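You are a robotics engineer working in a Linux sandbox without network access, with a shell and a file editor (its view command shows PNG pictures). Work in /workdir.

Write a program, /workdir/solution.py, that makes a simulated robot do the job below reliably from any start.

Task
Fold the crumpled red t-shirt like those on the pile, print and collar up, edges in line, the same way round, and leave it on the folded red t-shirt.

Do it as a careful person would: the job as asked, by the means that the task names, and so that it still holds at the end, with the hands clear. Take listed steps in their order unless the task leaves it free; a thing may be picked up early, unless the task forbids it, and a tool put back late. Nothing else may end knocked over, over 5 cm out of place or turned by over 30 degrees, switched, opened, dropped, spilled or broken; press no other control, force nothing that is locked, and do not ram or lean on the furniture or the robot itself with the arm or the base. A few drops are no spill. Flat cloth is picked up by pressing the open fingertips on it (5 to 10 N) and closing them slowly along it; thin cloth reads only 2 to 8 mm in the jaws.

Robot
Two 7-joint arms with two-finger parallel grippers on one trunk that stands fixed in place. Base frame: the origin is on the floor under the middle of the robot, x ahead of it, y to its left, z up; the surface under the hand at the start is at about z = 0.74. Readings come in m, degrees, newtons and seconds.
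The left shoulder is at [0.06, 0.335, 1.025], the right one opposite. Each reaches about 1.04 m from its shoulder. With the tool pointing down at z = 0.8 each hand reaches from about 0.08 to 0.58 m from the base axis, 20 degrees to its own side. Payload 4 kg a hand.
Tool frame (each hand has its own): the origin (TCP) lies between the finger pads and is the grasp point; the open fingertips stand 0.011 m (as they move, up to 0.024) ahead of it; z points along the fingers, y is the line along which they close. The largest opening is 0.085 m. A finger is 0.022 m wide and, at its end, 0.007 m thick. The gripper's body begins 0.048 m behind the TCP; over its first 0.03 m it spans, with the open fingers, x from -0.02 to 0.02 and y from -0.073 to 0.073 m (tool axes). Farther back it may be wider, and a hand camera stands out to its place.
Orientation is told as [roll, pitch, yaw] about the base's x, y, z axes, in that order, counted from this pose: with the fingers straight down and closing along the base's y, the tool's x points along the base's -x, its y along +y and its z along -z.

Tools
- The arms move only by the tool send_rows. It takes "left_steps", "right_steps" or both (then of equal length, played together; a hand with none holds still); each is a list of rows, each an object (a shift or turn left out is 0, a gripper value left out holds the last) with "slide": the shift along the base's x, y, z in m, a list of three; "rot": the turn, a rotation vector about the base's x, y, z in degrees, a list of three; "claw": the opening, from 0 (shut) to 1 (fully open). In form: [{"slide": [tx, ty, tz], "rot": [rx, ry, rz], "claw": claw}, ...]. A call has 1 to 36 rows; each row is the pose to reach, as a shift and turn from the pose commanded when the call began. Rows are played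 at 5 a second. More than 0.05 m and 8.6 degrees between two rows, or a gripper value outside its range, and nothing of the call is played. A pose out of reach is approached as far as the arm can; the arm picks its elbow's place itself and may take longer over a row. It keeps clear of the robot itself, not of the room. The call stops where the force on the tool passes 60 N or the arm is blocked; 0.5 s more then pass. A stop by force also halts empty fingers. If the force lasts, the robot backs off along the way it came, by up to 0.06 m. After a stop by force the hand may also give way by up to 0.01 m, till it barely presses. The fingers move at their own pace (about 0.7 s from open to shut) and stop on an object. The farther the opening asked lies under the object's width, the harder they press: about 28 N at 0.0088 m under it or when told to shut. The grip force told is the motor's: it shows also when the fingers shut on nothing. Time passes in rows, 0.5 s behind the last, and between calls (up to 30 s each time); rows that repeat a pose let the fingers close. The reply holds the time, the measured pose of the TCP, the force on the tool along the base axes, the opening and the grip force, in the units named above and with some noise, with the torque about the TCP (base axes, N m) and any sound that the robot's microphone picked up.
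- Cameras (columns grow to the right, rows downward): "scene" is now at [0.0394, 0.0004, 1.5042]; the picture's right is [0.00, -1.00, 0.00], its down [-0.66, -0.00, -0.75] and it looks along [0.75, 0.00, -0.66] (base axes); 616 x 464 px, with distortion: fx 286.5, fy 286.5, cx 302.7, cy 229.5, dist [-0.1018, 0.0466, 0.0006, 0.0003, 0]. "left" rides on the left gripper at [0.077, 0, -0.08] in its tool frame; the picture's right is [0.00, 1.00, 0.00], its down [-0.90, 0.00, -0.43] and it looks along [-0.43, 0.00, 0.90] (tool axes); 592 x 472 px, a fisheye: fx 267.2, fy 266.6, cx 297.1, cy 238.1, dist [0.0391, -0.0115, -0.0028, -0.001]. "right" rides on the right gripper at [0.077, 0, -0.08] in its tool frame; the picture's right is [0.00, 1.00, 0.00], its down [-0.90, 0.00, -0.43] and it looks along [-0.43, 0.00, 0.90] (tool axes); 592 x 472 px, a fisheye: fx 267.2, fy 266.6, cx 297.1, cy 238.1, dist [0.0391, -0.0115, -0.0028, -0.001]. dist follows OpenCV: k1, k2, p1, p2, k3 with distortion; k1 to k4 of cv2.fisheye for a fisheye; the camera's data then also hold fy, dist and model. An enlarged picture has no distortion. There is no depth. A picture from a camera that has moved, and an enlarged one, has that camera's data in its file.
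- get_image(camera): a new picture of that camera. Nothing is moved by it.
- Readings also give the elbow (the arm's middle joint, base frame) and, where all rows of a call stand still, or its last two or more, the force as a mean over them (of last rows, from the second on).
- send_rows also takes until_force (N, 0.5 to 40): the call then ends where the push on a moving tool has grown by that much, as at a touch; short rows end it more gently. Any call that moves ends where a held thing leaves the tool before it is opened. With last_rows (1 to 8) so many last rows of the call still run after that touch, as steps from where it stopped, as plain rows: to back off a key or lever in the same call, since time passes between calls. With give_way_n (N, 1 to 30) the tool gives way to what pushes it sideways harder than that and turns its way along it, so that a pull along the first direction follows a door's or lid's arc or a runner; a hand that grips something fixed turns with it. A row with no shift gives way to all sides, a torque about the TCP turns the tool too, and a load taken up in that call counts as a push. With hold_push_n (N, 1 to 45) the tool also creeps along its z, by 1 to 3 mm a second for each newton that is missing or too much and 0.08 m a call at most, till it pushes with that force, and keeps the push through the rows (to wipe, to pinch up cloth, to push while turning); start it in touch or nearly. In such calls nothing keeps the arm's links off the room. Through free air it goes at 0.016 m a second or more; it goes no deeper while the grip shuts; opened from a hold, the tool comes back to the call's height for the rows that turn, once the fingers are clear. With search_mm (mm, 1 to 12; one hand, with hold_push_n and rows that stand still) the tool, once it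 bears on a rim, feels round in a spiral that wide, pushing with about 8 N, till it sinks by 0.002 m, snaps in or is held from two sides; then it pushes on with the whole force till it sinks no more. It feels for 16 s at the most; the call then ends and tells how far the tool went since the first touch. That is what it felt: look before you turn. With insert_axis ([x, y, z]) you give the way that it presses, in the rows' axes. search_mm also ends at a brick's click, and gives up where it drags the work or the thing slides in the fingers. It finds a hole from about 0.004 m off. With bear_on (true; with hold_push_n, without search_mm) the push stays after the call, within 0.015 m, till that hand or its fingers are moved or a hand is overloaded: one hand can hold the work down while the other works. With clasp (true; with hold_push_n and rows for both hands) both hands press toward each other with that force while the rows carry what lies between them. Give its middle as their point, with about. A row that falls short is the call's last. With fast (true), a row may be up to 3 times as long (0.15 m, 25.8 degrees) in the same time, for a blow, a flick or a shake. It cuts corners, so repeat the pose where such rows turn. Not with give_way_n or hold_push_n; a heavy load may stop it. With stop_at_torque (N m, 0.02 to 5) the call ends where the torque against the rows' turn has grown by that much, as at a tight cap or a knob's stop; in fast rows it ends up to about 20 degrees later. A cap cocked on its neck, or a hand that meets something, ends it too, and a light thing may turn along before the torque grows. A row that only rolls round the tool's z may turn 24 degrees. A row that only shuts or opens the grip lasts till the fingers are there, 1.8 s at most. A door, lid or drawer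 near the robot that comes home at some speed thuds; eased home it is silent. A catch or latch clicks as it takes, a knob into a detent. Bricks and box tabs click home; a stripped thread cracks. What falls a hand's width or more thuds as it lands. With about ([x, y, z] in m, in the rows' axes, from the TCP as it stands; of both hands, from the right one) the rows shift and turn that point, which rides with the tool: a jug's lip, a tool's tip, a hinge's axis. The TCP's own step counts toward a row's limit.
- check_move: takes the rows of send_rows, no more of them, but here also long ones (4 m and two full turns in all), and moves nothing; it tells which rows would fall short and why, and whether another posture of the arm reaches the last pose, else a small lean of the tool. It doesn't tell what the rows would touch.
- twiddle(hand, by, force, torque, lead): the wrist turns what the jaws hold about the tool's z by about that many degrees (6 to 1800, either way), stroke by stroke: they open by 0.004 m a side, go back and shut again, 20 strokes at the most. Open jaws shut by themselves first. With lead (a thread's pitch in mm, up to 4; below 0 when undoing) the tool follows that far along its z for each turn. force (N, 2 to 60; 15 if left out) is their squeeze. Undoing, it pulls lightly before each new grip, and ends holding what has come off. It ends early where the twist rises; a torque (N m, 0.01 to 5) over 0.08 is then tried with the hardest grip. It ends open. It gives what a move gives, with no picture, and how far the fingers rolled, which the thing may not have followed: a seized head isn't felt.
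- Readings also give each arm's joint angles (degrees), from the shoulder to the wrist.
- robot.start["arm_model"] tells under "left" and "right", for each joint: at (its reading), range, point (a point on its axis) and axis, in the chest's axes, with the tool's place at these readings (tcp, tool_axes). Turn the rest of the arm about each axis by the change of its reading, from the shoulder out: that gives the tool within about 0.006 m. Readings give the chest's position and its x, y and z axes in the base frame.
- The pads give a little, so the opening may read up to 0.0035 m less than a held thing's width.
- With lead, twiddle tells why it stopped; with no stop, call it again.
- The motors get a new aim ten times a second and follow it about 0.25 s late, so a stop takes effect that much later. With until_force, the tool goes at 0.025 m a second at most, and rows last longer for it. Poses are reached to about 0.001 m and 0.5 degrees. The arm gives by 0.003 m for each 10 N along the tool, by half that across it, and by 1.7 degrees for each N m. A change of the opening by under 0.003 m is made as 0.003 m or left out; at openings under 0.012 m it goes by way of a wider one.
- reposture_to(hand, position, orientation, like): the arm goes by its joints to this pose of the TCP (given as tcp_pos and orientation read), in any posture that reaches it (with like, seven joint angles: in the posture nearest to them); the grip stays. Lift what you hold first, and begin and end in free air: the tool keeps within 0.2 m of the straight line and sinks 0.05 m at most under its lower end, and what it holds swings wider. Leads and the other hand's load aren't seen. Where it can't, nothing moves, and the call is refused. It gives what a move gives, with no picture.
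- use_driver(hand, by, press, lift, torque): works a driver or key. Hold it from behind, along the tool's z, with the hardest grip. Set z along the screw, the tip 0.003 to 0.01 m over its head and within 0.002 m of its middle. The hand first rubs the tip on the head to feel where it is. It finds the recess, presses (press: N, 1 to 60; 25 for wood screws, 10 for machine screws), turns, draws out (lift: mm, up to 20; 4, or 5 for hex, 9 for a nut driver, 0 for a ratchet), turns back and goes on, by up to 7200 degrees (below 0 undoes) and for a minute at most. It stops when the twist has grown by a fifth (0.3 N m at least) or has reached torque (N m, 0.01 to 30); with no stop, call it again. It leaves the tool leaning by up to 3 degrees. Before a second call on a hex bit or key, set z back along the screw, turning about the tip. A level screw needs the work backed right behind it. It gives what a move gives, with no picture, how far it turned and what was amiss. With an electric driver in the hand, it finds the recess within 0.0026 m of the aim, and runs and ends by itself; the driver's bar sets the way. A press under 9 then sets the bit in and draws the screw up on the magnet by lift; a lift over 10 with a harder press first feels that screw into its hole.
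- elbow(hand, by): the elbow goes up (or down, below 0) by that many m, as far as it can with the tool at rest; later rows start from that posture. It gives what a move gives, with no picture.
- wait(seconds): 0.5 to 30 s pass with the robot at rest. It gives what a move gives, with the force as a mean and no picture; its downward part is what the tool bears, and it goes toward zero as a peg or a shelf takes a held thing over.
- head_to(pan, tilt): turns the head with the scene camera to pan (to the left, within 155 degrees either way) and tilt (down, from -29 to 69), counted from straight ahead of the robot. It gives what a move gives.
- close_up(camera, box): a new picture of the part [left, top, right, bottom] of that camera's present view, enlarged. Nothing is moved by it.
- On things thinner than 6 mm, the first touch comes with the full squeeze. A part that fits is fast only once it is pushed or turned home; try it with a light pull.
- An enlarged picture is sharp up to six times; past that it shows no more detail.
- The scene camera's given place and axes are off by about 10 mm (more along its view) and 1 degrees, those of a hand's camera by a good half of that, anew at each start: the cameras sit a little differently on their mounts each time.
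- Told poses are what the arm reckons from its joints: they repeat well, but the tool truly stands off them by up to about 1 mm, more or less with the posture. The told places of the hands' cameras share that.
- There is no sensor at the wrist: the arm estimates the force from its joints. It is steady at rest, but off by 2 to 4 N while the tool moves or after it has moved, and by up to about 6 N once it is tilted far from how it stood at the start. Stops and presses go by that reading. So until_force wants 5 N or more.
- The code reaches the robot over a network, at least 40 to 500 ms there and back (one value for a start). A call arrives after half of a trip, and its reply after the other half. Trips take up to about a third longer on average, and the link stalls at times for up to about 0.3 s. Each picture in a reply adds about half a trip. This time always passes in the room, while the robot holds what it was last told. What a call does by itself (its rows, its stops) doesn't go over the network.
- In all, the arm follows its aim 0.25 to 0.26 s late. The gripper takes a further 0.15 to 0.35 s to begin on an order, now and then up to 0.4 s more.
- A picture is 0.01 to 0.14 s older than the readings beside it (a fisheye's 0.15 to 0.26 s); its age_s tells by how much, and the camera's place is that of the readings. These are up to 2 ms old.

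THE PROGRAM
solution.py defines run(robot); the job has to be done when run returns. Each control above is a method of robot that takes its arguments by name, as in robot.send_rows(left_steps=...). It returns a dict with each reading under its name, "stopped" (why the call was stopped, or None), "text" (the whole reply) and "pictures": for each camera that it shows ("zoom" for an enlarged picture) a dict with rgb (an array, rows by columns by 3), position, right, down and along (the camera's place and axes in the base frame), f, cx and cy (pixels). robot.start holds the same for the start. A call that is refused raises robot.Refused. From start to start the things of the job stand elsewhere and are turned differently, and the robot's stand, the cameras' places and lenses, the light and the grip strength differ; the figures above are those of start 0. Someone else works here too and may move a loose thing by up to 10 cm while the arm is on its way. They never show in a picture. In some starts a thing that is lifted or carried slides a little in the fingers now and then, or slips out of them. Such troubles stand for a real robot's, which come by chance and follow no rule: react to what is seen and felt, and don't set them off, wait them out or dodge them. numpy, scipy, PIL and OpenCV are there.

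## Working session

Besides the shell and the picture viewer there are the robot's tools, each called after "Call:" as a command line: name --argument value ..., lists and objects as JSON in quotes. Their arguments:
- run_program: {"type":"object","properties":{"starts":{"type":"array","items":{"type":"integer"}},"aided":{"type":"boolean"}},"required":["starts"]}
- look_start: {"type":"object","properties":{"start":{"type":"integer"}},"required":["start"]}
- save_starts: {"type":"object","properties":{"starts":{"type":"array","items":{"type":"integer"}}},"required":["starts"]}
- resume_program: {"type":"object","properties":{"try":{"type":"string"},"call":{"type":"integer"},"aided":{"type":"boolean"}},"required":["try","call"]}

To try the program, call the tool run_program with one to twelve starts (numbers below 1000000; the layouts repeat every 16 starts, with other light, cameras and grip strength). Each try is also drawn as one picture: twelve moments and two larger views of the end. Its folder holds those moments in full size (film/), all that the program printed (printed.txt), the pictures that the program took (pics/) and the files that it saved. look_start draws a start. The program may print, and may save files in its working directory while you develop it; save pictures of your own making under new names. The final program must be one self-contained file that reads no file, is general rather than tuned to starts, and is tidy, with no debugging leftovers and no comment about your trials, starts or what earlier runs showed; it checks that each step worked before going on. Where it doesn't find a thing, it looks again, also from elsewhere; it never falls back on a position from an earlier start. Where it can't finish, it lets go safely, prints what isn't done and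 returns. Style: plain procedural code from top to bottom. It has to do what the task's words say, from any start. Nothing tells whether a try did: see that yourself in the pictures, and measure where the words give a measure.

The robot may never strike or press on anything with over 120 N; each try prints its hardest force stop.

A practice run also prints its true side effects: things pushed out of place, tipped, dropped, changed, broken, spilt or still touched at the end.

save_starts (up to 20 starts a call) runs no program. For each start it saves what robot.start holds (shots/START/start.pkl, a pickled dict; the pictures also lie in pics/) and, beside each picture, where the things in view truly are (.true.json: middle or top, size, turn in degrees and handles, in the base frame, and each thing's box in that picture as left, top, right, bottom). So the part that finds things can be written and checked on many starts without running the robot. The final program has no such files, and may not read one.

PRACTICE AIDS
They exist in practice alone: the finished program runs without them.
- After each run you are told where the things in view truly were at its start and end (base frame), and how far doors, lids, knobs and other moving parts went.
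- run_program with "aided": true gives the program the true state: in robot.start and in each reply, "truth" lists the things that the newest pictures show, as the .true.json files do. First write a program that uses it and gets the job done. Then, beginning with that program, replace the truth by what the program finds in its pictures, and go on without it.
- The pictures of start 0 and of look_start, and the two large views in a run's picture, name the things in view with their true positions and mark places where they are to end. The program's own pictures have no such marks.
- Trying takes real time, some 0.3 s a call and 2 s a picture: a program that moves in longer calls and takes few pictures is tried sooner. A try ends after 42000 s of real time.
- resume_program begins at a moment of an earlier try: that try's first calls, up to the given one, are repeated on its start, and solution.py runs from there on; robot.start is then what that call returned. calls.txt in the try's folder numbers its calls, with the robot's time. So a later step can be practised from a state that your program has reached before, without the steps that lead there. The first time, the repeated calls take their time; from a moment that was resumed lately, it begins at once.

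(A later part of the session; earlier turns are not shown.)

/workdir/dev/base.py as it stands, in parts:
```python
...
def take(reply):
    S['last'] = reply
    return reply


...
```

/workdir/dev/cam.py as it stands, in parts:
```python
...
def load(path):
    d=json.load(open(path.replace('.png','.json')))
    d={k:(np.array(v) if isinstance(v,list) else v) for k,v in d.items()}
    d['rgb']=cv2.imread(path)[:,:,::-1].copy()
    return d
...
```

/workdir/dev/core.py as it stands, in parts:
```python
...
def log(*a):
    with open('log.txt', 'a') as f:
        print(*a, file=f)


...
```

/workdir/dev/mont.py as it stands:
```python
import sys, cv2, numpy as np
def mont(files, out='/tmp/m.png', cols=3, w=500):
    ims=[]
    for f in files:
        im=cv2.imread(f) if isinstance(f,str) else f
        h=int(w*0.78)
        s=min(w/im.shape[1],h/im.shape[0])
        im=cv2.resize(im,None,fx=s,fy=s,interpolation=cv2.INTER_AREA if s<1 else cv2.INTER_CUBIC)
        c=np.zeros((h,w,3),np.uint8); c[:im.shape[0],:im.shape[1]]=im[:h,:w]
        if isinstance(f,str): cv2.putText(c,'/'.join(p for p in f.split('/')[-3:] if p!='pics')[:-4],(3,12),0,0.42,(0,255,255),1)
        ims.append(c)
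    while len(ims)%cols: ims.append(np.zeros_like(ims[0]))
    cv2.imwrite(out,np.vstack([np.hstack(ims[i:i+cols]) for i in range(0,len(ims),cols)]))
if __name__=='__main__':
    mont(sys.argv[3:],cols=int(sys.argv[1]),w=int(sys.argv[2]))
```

View /tmp/m.png

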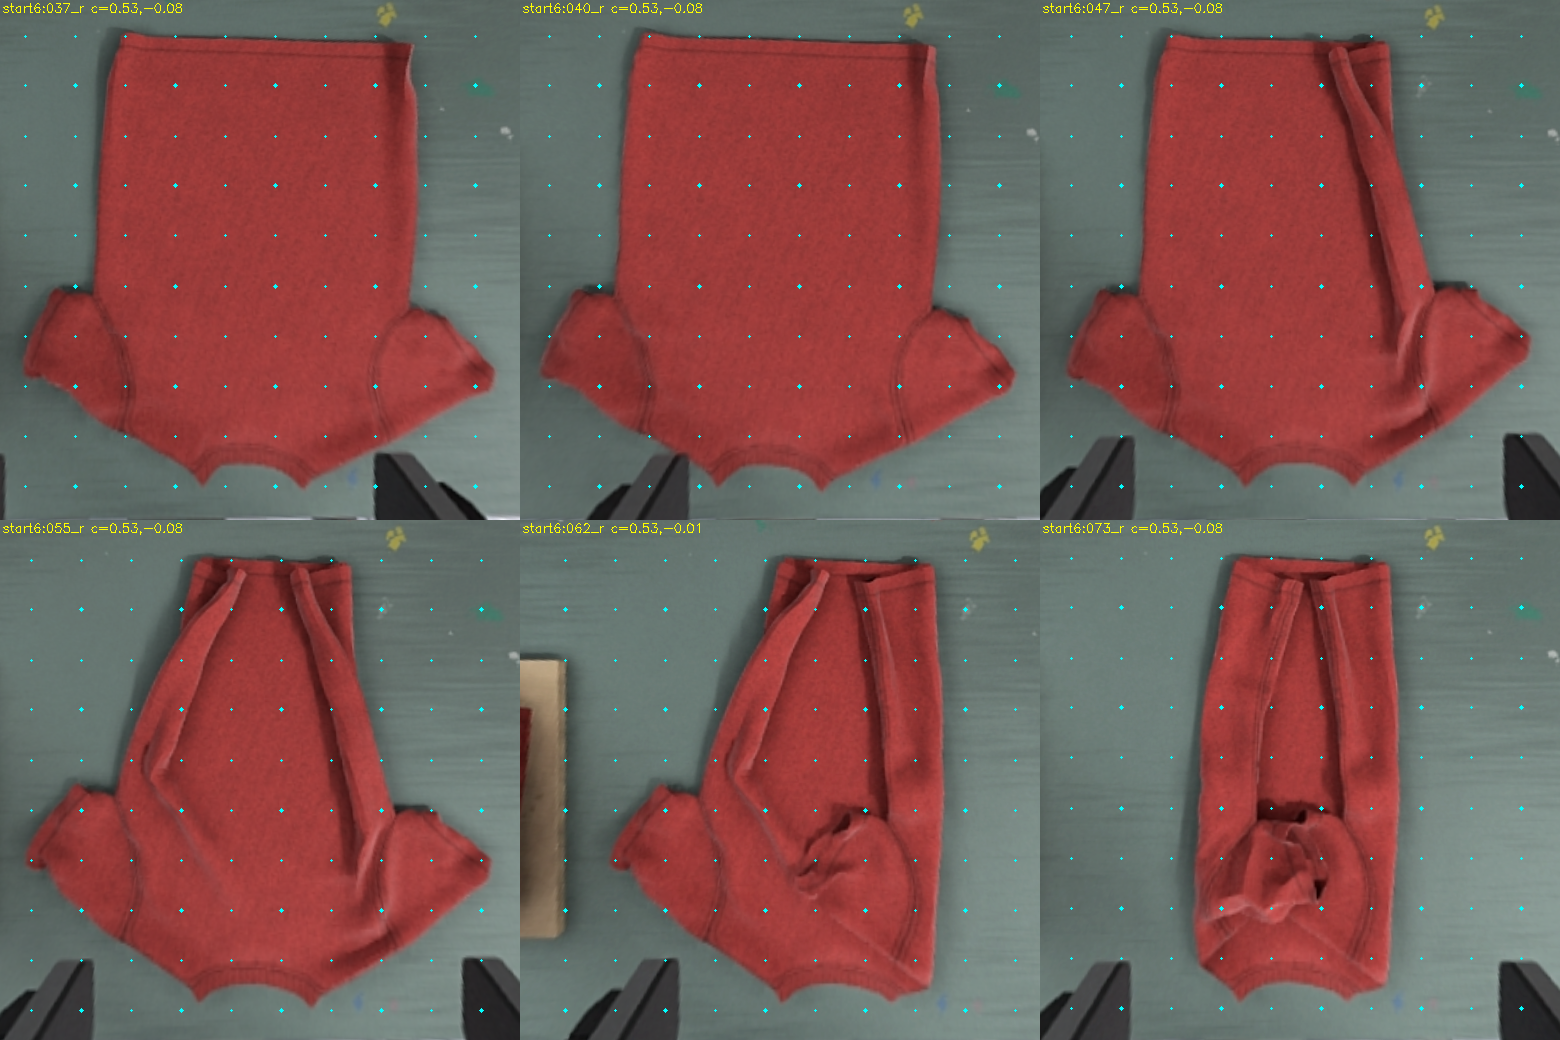

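```bash
cd /workdir/dev; python3 ov.py 010 0.6 300 6 0,1,2,3,4,5,6,7,8,12,14,15:0,1; cat mock.py; cat t6.py; python3 - <<'EOF'
import json
for s in range(16):
    t=json.load(open(f'/workdir/shots/{s}/pics/000_scene.true.json'))['things']
    print(s,t[0]['top'],t[0]['yaw'],t[1]['centre'],t[1]['own_corners'][3],[ (x['centre'][:2],x['yaw']) for x in t[2:3]])
EOF
```

```text
"""Kinematic stand-in: checks row limits, reach and clearance with the local arm model."""
import sys, json, pickle, numpy as np, runpy, os
from scipy.spatial.transform import Rotation
sys.path.insert(0,'/workdir/dev')
import kin
def spheres(h,q):
    P,A,pts,ax=kin.fk(h,q,True)
    x,y,z=A.T; W=P-0.3095*z
    out=[]
    def seg(a,b,r,name,n=6):
        for t in np.linspace(0,1,n): out.append((a+(b-a)*t,r,name))
    seg(pts[1],pts[3],0.055,'upper'); seg(pts[3],W,0.05,'fore'); seg(W,P-0.11*z,0.047,'wrist')
    seg(P-0.065*z-0.045*y,P-0.065*z+0.045*y,0.024,'link',4); seg(P-0.04*z,P+0.012*z,0.016,'finger',3)
    seg(P+0.077*x-0.09*z-0.03*y,P+0.077*x-0.09*z+0.03*y,0.025,'cam',3)
    return np.array([o[0] for o in out]),np.array([o[1] for o in out]),[o[2] for o in out]
class Mock:
    class Refused(Exception): pass
    def __init__(s,n,truth_fn=None):
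        s.start=pickle.load(open(f'/workdir/shots/{n}/start.pkl','rb'))
        s.start['truth']=json.load(open(f'/workdir/shots/{n}/pics/000_scene.true.json'))['things']
        s.r=dict(s.start); s.tf=truth_fn; s.n=0; s.tag=''; s.polys=[]; s.err=np.array([0.004,-0.003,0.005,0.006,-0.005,0.007])
        s.R={h:Rotation.from_euler('xyz',s.r[h+'_orientation'],degrees=True) for h in('left','right')}
        s.P={h:np.array(s.r[h+'_tcp_pos']) for h in s.R}
        s.q={h:np.array(s.r[h+'_joint angles']) for h in s.R}
    def send_rows(s,**k):
        s.r=dict(s.r); s.r['text']=''; s.n+=1
        f=3 if k.get('fast') else 1
        hands=[h for h in s.R if k.get(h+'_steps')]
        n=len(k[hands[0]+'_steps']); assert n<=36 and all(len(k[h+'_steps'])==n for h in hands)
        P0,R0=dict(s.P),dict(s.R); notes={}
        def note(key,val,msg):
            if val>notes.get(key,(0,))[0]: notes[key]=(val,msg)
        for i in range(n):
            for h in hands:
                row=k[h+'_steps'][i]
                p1=P0[h]+row.get('slide',[0,0,0]); r1=Rotation.from_rotvec(row.get('rot',[0,0,0]),degrees=True)*R0[h]
                assert np.linalg.norm(p1-s.P[h])<=0.05*f and np.degrees((r1*s.R[h].inv()).magnitude())<=8.6*f,(s.n,h,i)
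                s.P[h],s.R[h]=p1,r1
                s.q[h],e=kin.ik(h,p1,r1,s.q[h])
                note('s'+h,e-0.004,f'SHORT {h} row {i} by {e:.3f} at {p1.round(3)} q={s.q[h].round()}')
                note('j'+h,abs(s.q[h][6])-160,f'J7 {h} row {i} q={s.q[h].round()}')
                if 'claw' in row: s.r[h+'_gripper_width']=max(0.004,row['claw']*0.085)
            a,b=spheres('left',s.q['left']),spheres('right',s.q['right'])
            D=np.linalg.norm(a[0][:,None]-b[0][None],axis=2)-a[1][:,None]-b[1][None]
            ia,ib=np.unravel_index(D.argmin(),D.shape)
            note('c',0.025-D.min(),f'CLOSE row {i} {D.min():.3f} {a[2][ia]}-{b[2][ib]}')
            for h,sp in (('left',a),('right',b)):
                z=np.array([p[2]-r-0.74 if nm!='finger' else 1 for p,r,nm in zip(*sp)])
                note('t'+h,0.015-z.min(),f'LOW {h} row {i} {z.min():.3f} {sp[2][z.argmin()]}')
        for v,msg in notes.values(): print('   call',s.n,s.tag,msg)
        for h in hands:
            s.r[h+'_tcp_pos']=s.P[h].tolist(); s.r[h+'_orientation']=s.R[h].as_euler('xyz',degrees=True).tolist(); s.r[h+'_joint angles']=s.q[h].tolist()
        s.r['t']+=0.2*n+0.8
        return s.r
    def head_to(s,**k): return s.r
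    def close_up(s,**k): return s.r
    def get_image(s,camera):
        import cam, cv2
        pic=dict(s.start['pictures'][camera])
        if camera!='scene':
            p0=s.start['pictures'][camera]; R0=Rotation.from_euler('xyz',s.start[camera+'_orientation'],degrees=True); D=s.R[camera]*R0.inv()
            for k in ('right','down','along'): pic[k]=D.apply(p0[k])
            pic['position']=s.P[camera]+D.apply(p0['position']-np.array(s.start[camera+'_tcp_pos']))
        ax=np.array([pic['right'],pic['down'],pic['along']]); n=Rotation.from_rotvec(s.err[3:]).as_matrix()@ax
        true=dict(pic,right=n[0],down=n[1],along=n[2],position=pic['position']+s.err[:3]@ax)
        im=np.zeros_like(pic['rgb']); im[:]=(80,92,85)
        for poly,z,col in s.polys:
            L=np.vstack([np.linspace(a,b,20) for a,b in zip(poly,np.roll(poly,-1,0))])
            uv=cam.project(true,np.c_[L,np.full(len(L),0.74+z)])
            cv2.fillPoly(im,[np.clip(uv*16,-1e6,1e6).round().astype(np.int32)],col,cv2.LINE_AA,4)
        pic['rgb']=im; s.r=dict(s.r,pictures={camera:pic})
        return s.r
def tagged(G,m):
    play=G['play']
    def p(paths,tag='',**kw):
        m.tag=tag; return play(paths,tag=tag,**kw)
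    G['play']=p
from mock import *
os.makedirs('/tmp/mk',exist_ok=True); os.chdir('/tmp/mk')
for n in [int(a) for a in sys.argv[1:]] or (1,2,3,4,5,6,7,8,0,12,14,15):
    g=runpy.run_path('/workdir/solution.py'); G=g['run'].__globals__
    m=Mock(n); tagged(G,m); sh=[t for t in m.r['truth'] if t['name']=='red t-shirt'][0]
    cnt=[0]; mem={}
    play=G['play']
    def p(paths,tag='',**kw):
        mem[tag]={h:min(w,key=lambda q:q[2])[:2] for h,w in paths.items()}
        return play(paths,tag=tag,**kw)
    G['play']=p
    def corners():
        cnt[0]+=1
        if cnt[0]==1: R=mem['drag']['right']; own=[R+[0.02,-0.19],R+[0.07,-0.42],R+[-0.03,-0.39],R]
        elif cnt[0]==2: L,R=mem['lay']['left'],mem['lay']['right']; c=(L+R)/2; own=[c+[0.3,.155],c+[0.3,-.155],L,R]
        else:
            c=(mem['unroll']['left']+mem['unroll']['right'])/2+[0.012,0]; own=[c+[0,.155],c+[0,-.155],c+[-.308,.243],c+[-.308,-.243]]; sh['neck']=list(c-[0.395,0])
        return np.array(own,float)
    G['corners']=corners
    print('start',n); open('log.txt','w').close()
    g['run'](m); print('  t',round(m.r['t']),'calls',m.n); os.rename('log.txt',f'log{n}.txt')
0 [0.666, 0.37, 0.794] -90.0 [0.627, -0.26, 0.766] [0.55, -0.321, 0.741] [([0.661, 0.365], -89.0)]
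1 [0.516, 0.32, 0.794] -90.0 [0.579, -0.314, 0.766] [0.529, -0.399, 0.741] [([0.511, 0.315], -89.0)]
2 [0.516, 0.32, 0.794] -90.0 [0.544, -0.339, 0.766] [0.505, -0.43, 0.741] [([0.511, 0.316], -89.0)]
3 [0.516, 0.32, 0.794] -90.0 [0.516, -0.38, 0.766] [0.431, -0.431, 0.741] [([0.511, 0.315], -89.0)]
4 [0.565, 0.364, 0.794] -92.0 [0.601, -0.26, 0.766] [0.538, -0.336, 0.741] [([0.56, 0.36], -90.0)]
5 [0.516, 0.52, 0.794] -90.0 [0.533, -0.163, 0.766] [0.479, -0.246, 0.741] [([0.511, 0.515], -89.0)]
6 [0.516, 0.32, 0.794] -90.0 [0.56, -0.315, 0.766] [0.468, -0.353, 0.741] [([0.511, 0.316], -89.0)]
7 [0.566, 0.37, 0.794] -90.0 [0.526, -0.3, 0.766] [0.469, -0.38, 0.741] [([0.561, 0.365], -89.0)]
8 [0.615, 0.34, 0.794] -98.0 [0.588, -0.369, 0.766] [0.516, -0.437, 0.741] [([0.609, 0.336], -97.0)]
9 [0.515, 0.288, 0.794] -93.0 [0.527, -0.272, 0.766] [0.466, -0.349, 0.741] [([0.51, 0.284], -92.0)]
10 [0.516, 0.37, 0.794] -90.0 [0.534, -0.335, 0.766] [0.449, -0.386, 0.741] [([0.511, 0.365], -89.0)]
11 [0.516, 0.52, 0.794] -90.0 [0.573, -0.181, 0.766] [0.494, -0.24, 0.741] [([0.511, 0.515], -89.0)]
12 [0.466, 0.37, 0.794] -90.0 [0.49, -0.259, 0.766] [0.42, -0.328, 0.741] [([0.461, 0.365], -89.0)]
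13 [0.516, 0.52, 0.794] -90.0 [0.534, -0.149, 0.766] [0.486, -0.235, 0.741] [([0.511, 0.515], -89.0)]
14 [0.516, 0.292, 0.794] -95.0 [0.548, -0.3, 0.766] [0.484, -0.375, 0.741] [([0.51, 0.288], -94.0)]
15 [0.516, 0.42, 0.794] -90.0 [0.502, -0.209, 0.766] [0.42, -0.264, 0.741] [([0.511, 0.416], -89.0)]
```

View /tmp/m.png

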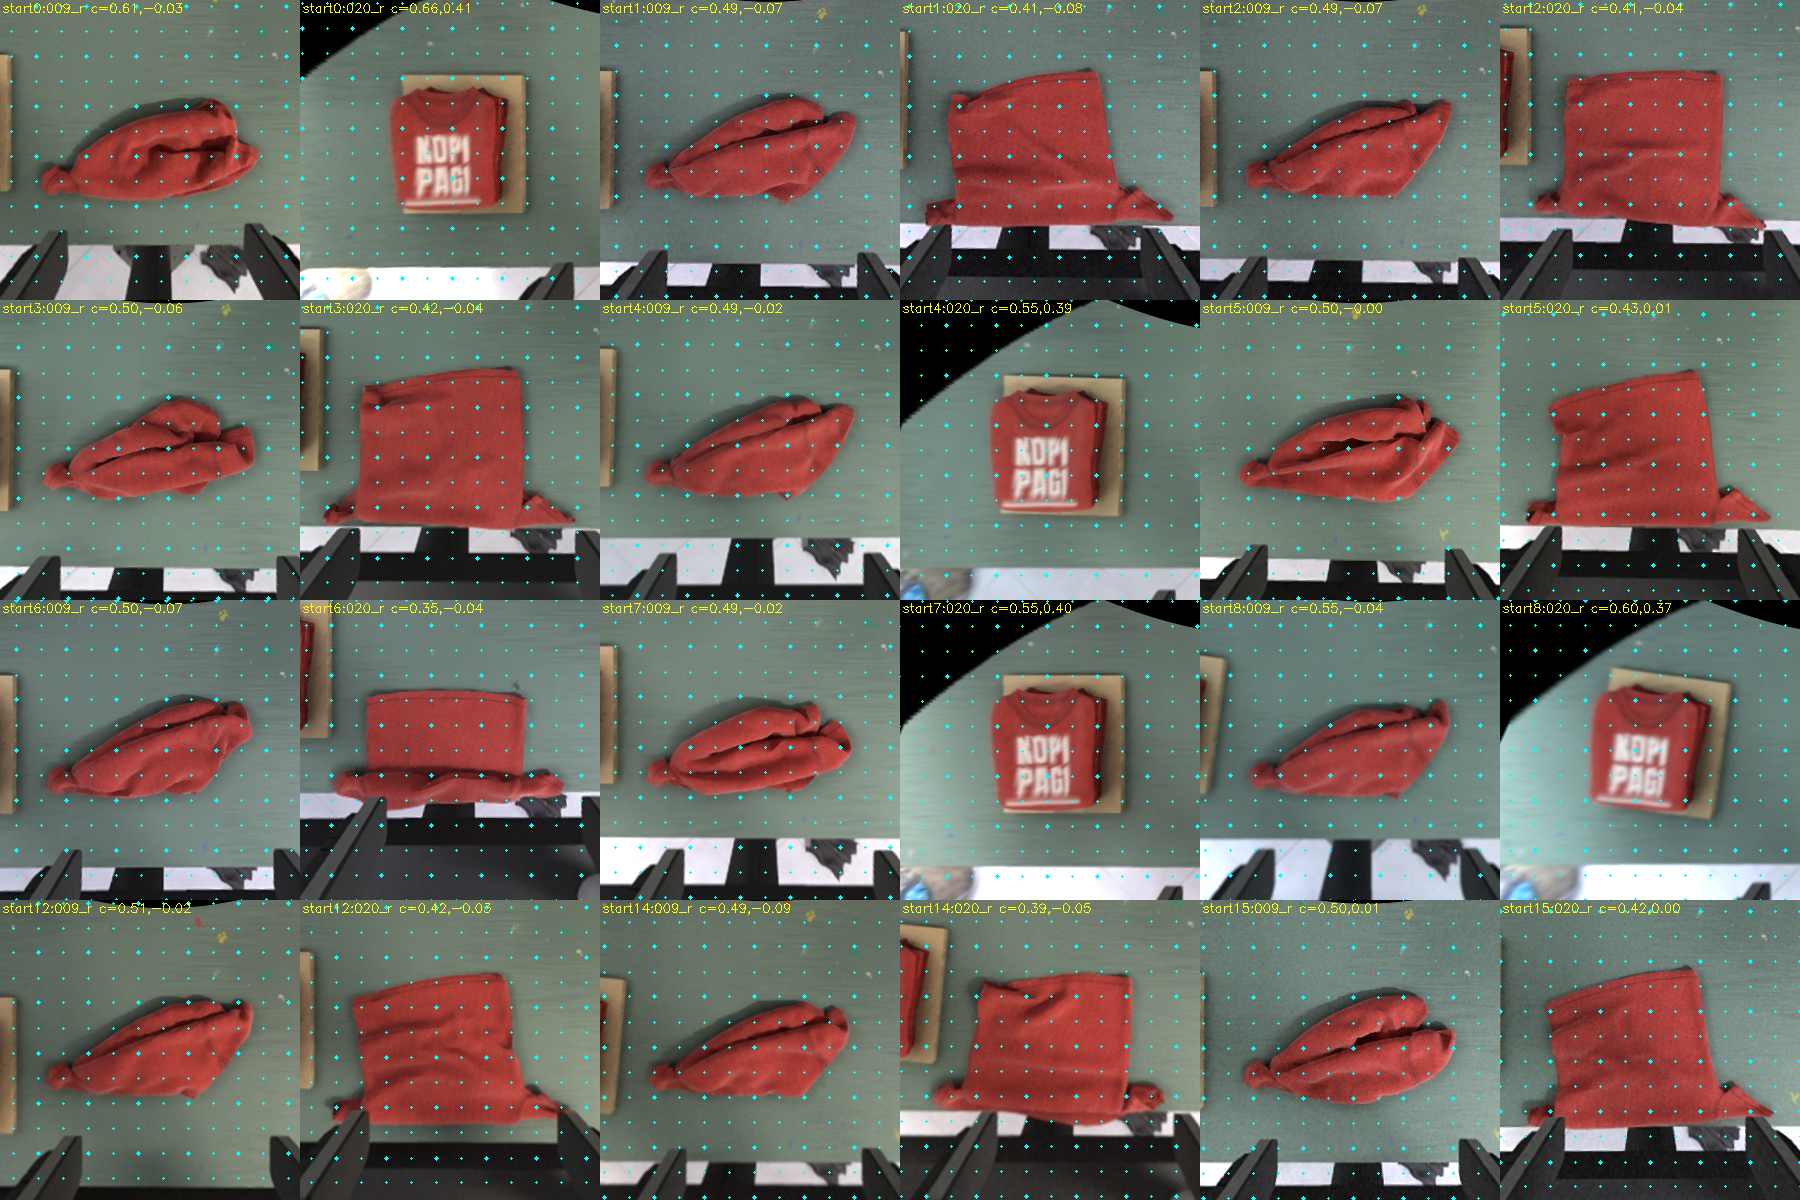

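Call:
save_starts --starts '[16,17,18,19,20,21,22,23,24,25,26,27,28,29,30,31]'

```text
shots/16: start.pkl, pics/000_scene.true.json, pics/000_right.true.json, pics/000_left.true.json
shots/17: start.pkl, pics/000_scene.true.json, pics/000_right.true.json, pics/000_left.true.json
shots/18: start.pkl, pics/000_scene.true.json, pics/000_right.true.json, pics/000_left.true.json
shots/19: start.pkl, pics/000_scene.true.json, pics/000_right.true.json, pics/000_left.true.json
shots/20: start.pkl, pics/000_scene.true.json, pics/000_right.true.json, pics/000_left.true.json
shots/21: start.pkl, pics/000_scene.true.json, pics/000_right.true.json, pics/000_left.true.json
shots/22: start.pkl, pics/000_scene.true.json, pics/000_right.true.json, pics/000_left.true.json
shots/23: start.pkl, pics/000_scene.true.json, pics/000_right.true.json, pics/000_left.true.json
shots/24: start.pkl, pics/000_scene.true.json, pics/000_right.true.json, pics/000_left.true.json
shots/25: start.pkl, pics/000_scene.true.json, pics/000_right.true.json, pics/000_left.true.json
shots/26: start.pkl, pics/000_scene.true.json, pics/000_right.true.json, pics/000_left.true.json
shots/27: start.pkl, pics/000_scene.true.json, pics/000_right.true.json, pics/000_left.true.json
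shots/28: start.pkl, pics/000_scene.true.json, pics/000_right.true.json, pics/000_left.true.json
shots/29: start.pkl, pics/000_scene.true.json, pics/000_right.true.json, pics/000_left.true.json
shots/30: start.pkl, pics/000_scene.true.json, pics/000_right.true.json, pics/000_left.true.json
shots/31: start.pkl, pics/000_scene.true.json, pics/000_right.true.json, pics/000_left.true.json
```

```bash
cd /workdir/dev; python3 - <<'EOF'
from mont import mont
mont([f'/workdir/shots/{s}/pics/000_{c}.png' for s in (0,5,8,12) for c in ('scene','left','right')],cols=6,w=320)
EOF
```

```text
(no output)
```

View /tmp/m.png

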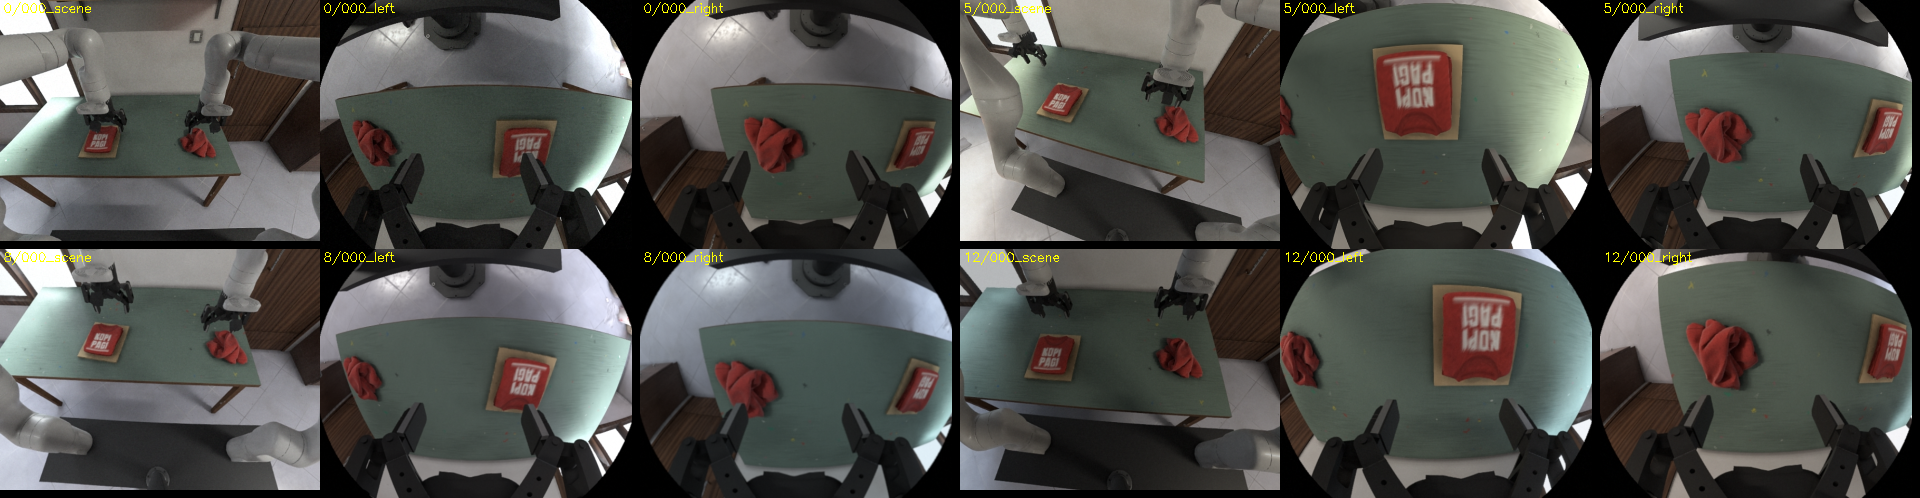

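```bash
mkdir -p /workdir/src && cd /workdir/src && cat > a_geo.py <<'EOF'
"""Shake out the crumpled t-shirt, fold it like those on the pile and lay it on top of them."""
import cv2
import numpy as np
from scipy.optimize import least_squares
from scipy.spatial import cKDTree
from scipy.spatial.transform import Rotation

TABLE = 0.74                        # heights below are counted from the table top
FINGER = 0.0245                     # from the TCP to the tips of the shut fingers
SIDE = {'left': 1, 'right': -1}
OTHER = {'left': 'right', 'right': 'left'}

# Outline of the shirt lying flat: (way from the hem to the collar, way across).
HALF_SHIRT = [(0, 0), (0, 0.153), (0.257, 0.157), (0.258, 0.2), (0.335, 0.24), (0.393, 0.135),
              (0.444, 0.052), (0.424, 0.025), (0.422, 0)]
SHIRT = np.array(HALF_SHIRT + [(a, -b) for a, b in HALF_SHIRT[-2:0:-1]])
LENGTH = 0.444                      # from the hem to the points of the collar
SLEEVE_LINE = 0.335                 # from the hem to the line between the tips of the sleeves

STATE = {}                          # the robot, its last reply, the poses last sent, the cameras' corrections


class Trouble(Exception):
    """A step did not come out as it should."""


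def need(condition, complaint):
    if not condition:
        raise Trouble(complaint)


# ---------------------------------------------------------------- plane geometry

def unit(v):
    return np.asarray(v, float) / max(np.linalg.norm(v), 1e-9)


def heading(v):
    return np.degrees(np.arctan2(v[1], v[0]))


def toward(angle):
    return np.array([np.cos(np.radians(angle)), np.sin(np.radians(angle))])


def left_of(v):
    return np.array([-v[1], v[0]])


def wrap(angle, near=0.0, period=360.0):
    return near + (angle - near + period / 2) % period - period / 2


def area_of(shape):
    return cv2.contourArea(shape.astype(np.float32))


def middle_of(shape):
    m = cv2.moments(shape.astype(np.float32))
    return np.array([m['m10'], m['m01']]) / m['m00']


def evenly(shape, step=0.002):
    """A closed outline with its points at equal steps."""
    loop = np.vstack([shape, shape[:1]])
    s = np.r_[0, np.cumsum(np.linalg.norm(np.diff(loop, axis=0), axis=1))]
    t = np.arange(0, s[-1], step)
    return np.c_[np.interp(t, s, loop[:, 0]), np.interp(t, s, loop[:, 1])]


def gaps(points, shape):
    """Signed distances of points from a closed outline."""
    t = np.roll(shape, -3, 0) - np.roll(shape, 3, 0)
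    n = np.c_[t[:, 1], -t[:, 0]] / np.maximum(np.linalg.norm(t, axis=1), 1e-9)[:, None]
    d, k = cKDTree(shape).query(points)
    along = ((points - shape[k]) * n[k]).sum(1)
    return np.where(d < 0.004, along, np.sign(along) * d)


def edge_from(shape, start, way, band=0.008):
    """The point where the outline ends, going from `start` along `way`."""
    d = shape - start
    near = np.abs(d @ left_of(way)) < band
    need(near.any(), 'there is no edge of cloth where one should be')
    return start + way * (d[near] @ way).max()


def corner_at(shape, k, reach=0.03):
    """Point k of an even outline, the way out of the cloth there, and how pointed it is (0 to 1)."""
    n = int(reach / 0.002)
    back = unit(shape[k] - shape[k - n]) + unit(shape[k] - shape[(k + n) % len(shape)])
    return shape[k], unit(back), np.linalg.norm(back) / 2


def tips_of(shape):
    """The corners that stick out of an outline, the most prominent first."""
    r = np.linalg.norm(shape - middle_of(shape), axis=1)
    peaks = [k for k in range(len(r)) if r[k] == np.roll(r, 20 - k)[:41].max()]
    peaks.sort(key=lambda k: -r[k] - 0.06 * corner_at(shape, k)[2])
    return [corner_at(shape, k)[:2] for k in peaks]


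EOF
cat > c_see.py <<'EOF'
# ---------------------------------------------------------------- pictures

def corrected(pic, fix):
    """The picture with its camera shifted and turned on its mount."""
    axes = np.array([pic['right'], pic['down'], pic['along']], float)
    right, down, along = Rotation.from_rotvec(fix[3:]).as_matrix() @ axes
    return dict(pic, right=right, down=down, along=along, position=np.array(pic['position']) + fix[:3] @ axes)


def lens_of(pic):
    K = np.array([[pic['f'], 0, pic['cx']], [0, pic.get('fy', pic['f']), pic['cy']], [0, 0, 1]], float)
    return K, np.array(pic.get('dist', np.zeros(4)), float)


def on_plane(pic, pixels, z):
    """Where the rays through these pixels meet the level z."""
    undistort = cv2.fisheye.undistortPoints if pic.get('model') == 'fisheye' else cv2.undistortPoints
    n = undistort(np.asarray(pixels, float).reshape(-1, 1, 2), *lens_of(pic)).reshape(-1, 2)
    d = n[:, :1] * pic['right'] + n[:, 1:] * pic['down'] + pic['along']
    return pic['position'][:2] + d[:, :2] * ((TABLE + z - pic['position'][2]) / np.minimum(d[:, 2], -0.05))[:, None]


def colours_at(pic, places, z):
    """The colours that a hand camera sees at these places on the level z."""
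    d = np.c_[places.reshape(-1, 2), np.full(places.size // 2, TABLE + z)] - pic['position']
    n = np.c_[d @ pic['right'], d @ pic['down']] / np.maximum(d @ pic['along'], 1e-3)[:, None]
    pixels = cv2.fisheye.distortPoints(n[:, None], *lens_of(pic)).reshape(places.shape).astype(np.float32)
    return cv2.remap(pic['rgb'].astype(np.float32), pixels[..., 0], pixels[..., 1], cv2.INTER_LINEAR)


def grid(middle, way, length, width, step=0.002):
    a, b = np.meshgrid(np.arange(-length / 2, length / 2, step), np.arange(-width / 2, width / 2, step), indexing='ij')
    return middle + a[..., None] * way + b[..., None] * left_of(way)


def redness(rgb):
    rgb = cv2.GaussianBlur(rgb.astype(np.float32), (0, 0), 0.9)
    return rgb[..., 0] / (rgb[..., 1] + rgb[..., 2] + 4)


def red_contours(pic):
    """Pixel outlines of the red things in a picture."""
    r = cv2.resize(redness(pic['rgb']), None, fx=2, fy=2, interpolation=cv2.INTER_LINEAR)
    if (r > 1.05).sum() < 400:
        return []
    level = np.median(r[r > 1.05])
    mask = cv2.morphologyEx((r > 0.72 * level).astype(np.uint8), cv2.MORPH_OPEN, np.ones((3, 3)))
    found = []
    for c in cv2.findContours(mask, cv2.RETR_EXTERNAL, cv2.CHAIN_APPROX_NONE)[0]:
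        if cv2.contourArea(c) > 600:
            inside = cv2.drawContours(np.zeros_like(mask), [c], 0, 1, -1) & mask
            if np.median(r[inside > 0]) > 0.88 * level:
                found.append(c[:, 0] / 2.0 - 0.25)
    return found


def contour_near(pic, xy, z, within=0.25):
    """The pixel outline of the piece of red cloth nearest to xy."""
    best = None
    for c in red_contours(pic):
        shape = on_plane(pic, c, z)
        if area_of(shape) > 0.012 and np.linalg.norm(middle_of(shape) - xy) < within:
            best, within = c, np.linalg.norm(middle_of(shape) - xy)
    need(best is not None, 'the shirt is not where it was looked for')
    return best


def outline(pic, xy, z=0.003, within=0.25):
    return evenly(on_plane(pic, contour_near(pic, xy, z, within), z))


def print_in(pic, contour):
    """The pixels of white print within a pixel outline, and the share of it that they take."""
    inside = cv2.fillPoly(np.zeros(pic['rgb'].shape[:2], np.uint8), [contour.round().astype(np.int32)], 1)
    inside = cv2.erode(inside, np.ones((5, 5))) > 0
    green = pic['rgb'][..., 1].astype(float)
    white = inside & (green > np.median(pic['rgb'][..., 0][inside]) * 0.95)
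    return np.argwhere(white)[:, ::-1], white.sum() / max(inside.sum(), 1)


def box_around(shape, near=0.0):
    """Middle, long way (the one nearest to the heading `near`), length and width of the tightest rectangle."""
    middle, _, angle = cv2.minAreaRect(shape.astype(np.float32))
    way = toward(wrap(angle, near, 90))
    return np.array(middle), way, np.ptp(shape @ way), np.ptp(shape @ left_of(way))


def shirts_in(pic):
    """(likeness to a pile, middle) for each piece of red cloth on the table, the most pile-like first."""
    found = []
    for c in red_contours(pic):
        shape = on_plane(pic, c, 0.03)
        x, y = middle_of(shape)
        if 0.015 < area_of(shape) < 0.2 and 0.2 < x < 1.0 and abs(y) < 0.8:
            _, _, length, width = box_around(shape)
            found.append((area_of(shape) / (length * width) + 2 * min(print_in(pic, c)[1], 0.1), np.array([x, y])))
    return sorted(found, key=lambda f: -f[0])


def table_edge(pic, xy):
    """The x of the table's near edge: the first line across where the colour changes, coming from xy."""
    places = grid(np.array([xy[0] - 0.25, xy[1]]), toward(180), 0.5, 0.4)
    rgb = cv2.GaussianBlur(colours_at(pic, places, 0.0), (0, 0), 1.0)
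    tone = np.log(rgb + 8)
    hue = tone - tone.mean(2, keepdims=True)
    step = np.abs(tone[6:] - tone[:-6]).mean(2) + 3 * np.abs(hue[6:] - hue[:-6]).mean(2)
    red = cv2.dilate((redness(rgb) > 0.85).astype(np.uint8), np.ones((15, 5)))[3:-3] > 0
    strength = np.percentile(np.where(red, 0, step), 35, axis=1)
    need(strength.max() > 0.2, "the table's edge is not in view")
    first = np.argmax(strength > 0.2)
    return places[3 + first + strength[first:first + 6].argmax(), 0, 0]


def mount_error(pics, xy):
    """The camera's error on its mount that makes several views of flat cloth agree."""
    contours = [contour_near(p, xy, 0.003) for p in pics]
    spread = np.r_[[0.005] * 3, [0.008] * 3]

    def misfit(f, scale):
        shapes = [on_plane(corrected(p, f * spread), c, 0.003) for p, c in zip(pics, contours)]
        d = np.concatenate([gaps(shapes[i - 1][::8], shapes[i]) for i in range(len(pics))]) / scale
        return np.r_[0.5 * np.sign(d) * np.sqrt(np.log1p(d * d)), f]
    f = np.zeros(6)
    for scale in (0.006, 0.0015):
        f = least_squares(misfit, f, args=(scale,), max_nfev=15).x
    return f * spread


def fit_shirt(shape, guess):
    """Lay the shirt's own outline on a shape: the middle of the hem, the way to the collar, the way across."""
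    model = evenly(SHIRT, 0.006)

    def frame(q):
        up = toward(np.degrees(q[2]))
        return q[:2], up, -left_of(up)

    def misfit(q):
        hem, up, across = frame(q)
        return gaps(hem + model[:, :1] * up + model[:, 1:] * across, shape)
    q = np.r_[middle_of(shape) - toward(guess) * middle_of(SHIRT)[0], np.radians(guess)]
    for scale in (0.02, 0.004):
        q = least_squares(misfit, q, loss='cauchy', f_scale=scale, x_scale=[1, 1, 4], max_nfev=20).x
    return frame(q)


EOF
cat > /tmp/t.py <<'EOF'
import pickle, json, time
exec(open('/workdir/src/a_geo.py').read()+open('/workdir/src/c_see.py').read())
ims=[]
for s in range(32):
    st=pickle.load(open(f'/workdir/shots/{s}/start.pkl','rb')); T=json.load(open(f'/workdir/shots/{s}/pics/000_scene.true.json'))['things']
    P={k:{a:(np.array(b) if isinstance(b,list) else b) for a,b in v.items()} for k,v in st['pictures'].items()}
    f=shirts_in(P['scene'])
    heap=f[1][1]
    sh=outline(P['right'],heap,0.015)
    tips=tips_of(sh)
    r=np.linalg.norm(sh-middle_of(sh),axis=1)
    A=np.array(T[1]['own_corners'][3][:2])
    sc=[]
    for t,d in tips[:3]:
        k=np.linalg.norm(sh-t,axis=1).argmin(); sc.append((round(r[k],3),round(corner_at(sh,k)[2],2)))
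    print(s,[(round(a,2),b.round(2).tolist()) for a,b in f],'tip err',(tips[0][0]-A).round(3),int(heading(tips[0][1])),[(float(a),float(b)) for a,b in sc],'edge',round(table_edge(P['right'],(heap[0]+0.03,st['right_tcp_pos'][1]+0.1))-T[0]['top'][0]+0.25,3))
    if s<16:
        c=middle_of(sh); g=grid(c,toward(180),0.3,0.3,0.001); im=np.clip(colours_at(P['right'],g,0.015)*1.3,0,255).astype(np.uint8)[:,:,::-1].copy()
        for i,(t,d) in enumerate(tips[:3]):
            q=(c-t)/0.001+150; cv2.circle(im,(int(q[1]),int(q[0])),5 if i==0 else 2,(0,255,255),1)
        q=(c-A)/0.001+150; cv2.circle(im,(int(q[1]),int(q[0])),2,(255,255,0),-1)
        ims.append(im[:300,:300])
cv2.imwrite('/tmp/m.png',np.vstack([np.hstack(ims[i:i+6]) for i in (0,6)]))
EOF
python3 /tmp/t.py | sed 's/np.float64//g'
```

```text
0 [((0.68), [0.65, -0.26]), ((0.49), [0.69, 0.36])] tip err [0.018 0.796] 86 [(0.153, 0.98), (0.143, 0.8), (0.148, 0.52)] edge -0.006
1 [((1.1), [0.51, 0.32]), ((0.73), [0.57, -0.29])] tip err [-0.01  -0.036] -123 [(0.135, 0.46), (0.122, 0.59), (0.114, 0.52)] edge 0.005
2 [((1.1), [0.53, 0.32]), ((0.73), [0.54, -0.35])] tip err [0.131 0.177] 65 [(0.124, 0.68), (0.133, 0.46), (0.113, 0.5)] edge 0.001
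3 [((1.1), [0.53, 0.33]), ((0.71), [0.51, -0.35])] tip err [-0.029 -0.028] -151 [(0.139, 0.45), (0.127, 0.57), (0.129, 0.28)] edge -0.005
4 [((1.09), [0.57, 0.35]), ((0.72), [0.59, -0.27])] tip err [-0.012 -0.028] -124 [(0.135, 0.48), (0.126, 0.31), (0.11, 0.5)] edge 0.003
5 [((1.08), [0.55, 0.54]), ((0.71), [0.56, -0.16])] tip err [0.153 0.154] 58 [(0.12, 0.65), (0.131, 0.46), (0.111, 0.54)] edge 0.003
6 [((1.1), [0.5, 0.3]), ((0.71), [0.52, -0.31])] tip err [-0.028 -0.016] -145 [(0.138, 0.57), (0.129, 0.35), (0.109, 0.43)] edge -0.001
7 [((1.1), [0.54, 0.38]), ((0.72), [0.49, -0.28])] tip err [0.169 0.154] 52 [(0.126, 0.7), (0.133, 0.44), (0.115, 0.51)] edge -0.003
8 [((1.09), [0.61, 0.34]), ((0.73), [0.58, -0.35])] tip err [0.202 0.057] -27 [(0.134, 0.76), (0.129, 0.43), (0.096, 0.76)] edge -0.004
9 [((1.09), [0.52, 0.29]), ((0.72), [0.53, -0.28])] tip err [-0.015 -0.034] -124 [(0.137, 0.6), (0.126, 0.59), (0.11, 0.64)] edge 0.002
10 [((1.09), [0.51, 0.34]), ((0.71), [0.53, -0.36])] tip err [-0.032 -0.017] -147 [(0.133, 0.51), (0.121, 0.68), (0.11, 0.52)] edge -0.002
11 [((1.08), [0.51, 0.51]), ((0.61), [0.54, -0.19])] tip err [-0.028 -0.015] -134 [(0.132, 0.47), (0.133, 0.38), (0.103, 0.46)] edge -0.002
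12 [((1.09), [0.48, 0.36]), ((0.72), [0.5, -0.27])] tip err [0.183 0.121] 39 [(0.126, 0.71), (0.134, 0.55), (0.109, 0.66)] edge -0.008
13 [((1.08), [0.53, 0.52]), ((0.71), [0.53, -0.14])] tip err [0.143 0.154] 58 [(0.123, 0.67), (0.132, 0.47), (0.112, 0.53)] edge 0.001
14 [((1.09), [0.51, 0.28]), ((0.72), [0.54, -0.31])] tip err [-0.013 -0.025] -134 [(0.133, 0.54), (0.124, 0.67), (0.108, 0.64)] edge 0.011
15 [((1.09), [0.54, 0.44]), ((0.72), [0.53, -0.19])] tip err [-0.024 -0.022] -145 [(0.134, 0.52), (0.125, 0.65), (0.11, 0.66)] edge 0.002
16 [((1.09), [0.63, 0.35]), ((0.64), [0.59, -0.27])] tip err [0.21  0.037] -6 [(0.138, 0.39), (0.134, 0.44), (0.107, 0.49)] edge -0.005
17 [((1.09), [0.53, 0.34]), ((0.73), [0.59, -0.3])] tip err [0.165 0.149] 61 [(0.124, 0.64), (0.136, 0.43), (0.117, 0.52)] edge 0.009
18 [((1.1), [0.51, 0.33]), ((0.72), [0.54, -0.33])] tip err [0.132 0.18 ] 62 [(0.124, 0.7), (0.131, 0.5), (0.107, 0.65)] edge 0.009
19 [((1.09), [0.51, 0.33]), ((0.72), [0.51, -0.37])] tip err [0.22  0.058] 27 [(0.129, 0.65), (0.138, 0.47), (0.113, 0.65)] edge -0.001
20 [((1.1), [0.56, 0.38]), ((0.73), [0.59, -0.26])] tip err [-0.019 -0.027] -136 [(0.132, 0.5), (0.122, 0.66), (0.108, 0.67)] edge 0.008
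21 [((1.08), [0.5, 0.54]), ((0.71), [0.51, -0.15])] tip err [-0.017 -0.027] -123 [(0.134, 0.46), (0.122, 0.63), (0.112, 0.5)] edge -0.004
22 [((1.09), [0.52, 0.34]), ((0.7), [0.55, -0.3])] tip err [-0.017 -0.015] -144 [(0.133, 0.56), (0.123, 0.31), (0.105, 0.43)] edge 0.018
23 [((1.09), [0.58, 0.38]), ((0.72), [0.53, -0.29])] tip err [0.173 0.147] 45 [(0.129, 0.66), (0.136, 0.51), (0.111, 0.65)] edge 0.001
24 [((1.09), [0.61, 0.34]), ((0.73), [0.56, -0.35])] tip err [-0.019 -0.028] -135 [(0.131, 0.48), (0.127, 0.48), (0.109, 0.49)] edge 0.003
25 [((1.1), [0.51, 0.29]), ((0.72), [0.53, -0.27])] tip err [-0.028 -0.034] -132 [(0.139, 0.56), (0.13, 0.64), (0.112, 0.63)] edge -0.015
26 [((1.09), [0.5, 0.38]), ((0.71), [0.5, -0.31])] tip err [0.213 0.068] 32 [(0.124, 0.65), (0.135, 0.45), (0.113, 0.51)] edge 0.002
27 [((1.09), [0.51, 0.5]), ((0.65), [0.57, -0.19])] tip err [0.216 0.048] -41 [(0.154, 0.89), (0.096, 0.88), (0.123, 0.38)] edge 0.001
28 [((1.09), [0.46, 0.39]), ((0.72), [0.48, -0.22])] tip err [-0.025 -0.028] -141 [(0.135, 0.54), (0.127, 0.67), (0.109, 0.62)] edge -0.004
29 [((1.08), [0.52, 0.52]), ((0.71), [0.53, -0.14])] tip err [0.164 0.17 ] 59 [(0.127, 0.67), (0.134, 0.45), (0.114, 0.49)] edge 0.011
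30 [((1.09), [0.51, 0.28]), ((0.72), [0.54, -0.31])] tip err [-0.028 -0.027] -135 [(0.13, 0.48), (0.119, 0.58), (0.109, 0.5)] edge -0.001
31 [((1.09), [0.5, 0.44]), ((0.71), [0.49, -0.2])] tip err [-0.022 -0.026] -147 [(0.134, 0.54), (0.123, 0.61), (0.109, 0.53)] edge 0.005
```

View /tmp/m.png

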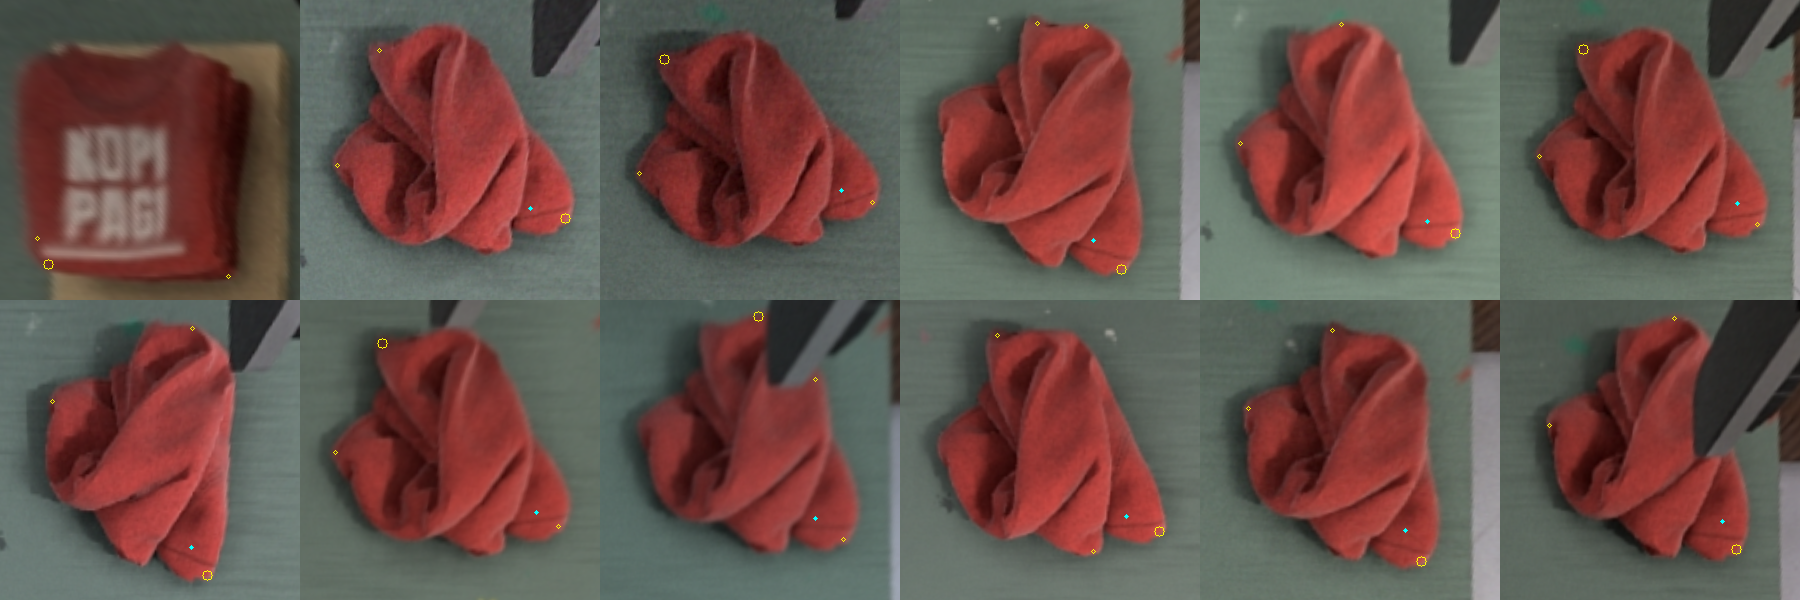

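```bash
cd /workdir/dev; cat > /tmp/t2.py <<'EOF'
import pickle, json, time, glob
exec(open('/workdir/src/a_geo.py').read()+open('/workdir/src/c_see.py').read())
ims=[]
for s in (3,12,9):
    st=pickle.load(open(f'/workdir/shots/{s}/start.pkl','rb')); T=json.load(open(f'/workdir/shots/{s}/pics/000_scene.true.json'))['things']
    P={k:{a:(np.array(b) if isinstance(b,list) else b) for a,b in v.items()} for k,v in st['pictures'].items()}
    c=np.array(T[1]['centre'][:2])-[0.01,0]
    g=grid(c,toward(180),0.3,0.3,0.0005); im=np.clip(colours_at(P['right'],g,0.004)*1.4,0,255).astype(np.uint8)[:,:,::-1].copy()
    for i,A in enumerate(T[1]['own_corners']+[T[1]['neck']]):
        q=(c-A[:2])/0.0005+300; cv2.circle(im,(int(q[1]),int(q[0])),3,(255,255,0),-1); cv2.putText(im,'hhBAn'[i],(int(q[1])+4,int(q[0])),0,0.5,(255,255,0))
    ims.append(im[:600,:600])
cv2.imwrite('/tmp/m.png',np.hstack(ims))
EOF
python3 /tmp/t2.py; ls ../runs/007_start1/pics ../runs/006_start2/pics ../runs/005_start1/pics | grep png | tr '\n' ' '
```

```text
000_left.png 000_right.png 000_scene.png 009_scene.png 011_left.png 018_scene.png 020_scene.png 025_scene.png 027_right.png 000_left.png 000_right.png 000_scene.png 008_scene.png 016_scene.png 000_left.png 000_right.png 000_scene.png 008_scene.png 014_scene.png 018_scene.png 025_scene.png 027_scene.png 033_right.png 035_scene.png 046_right.png 055_left.png 063_scene.png 065_scene.png 068_left.png 069_scene.png 
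```

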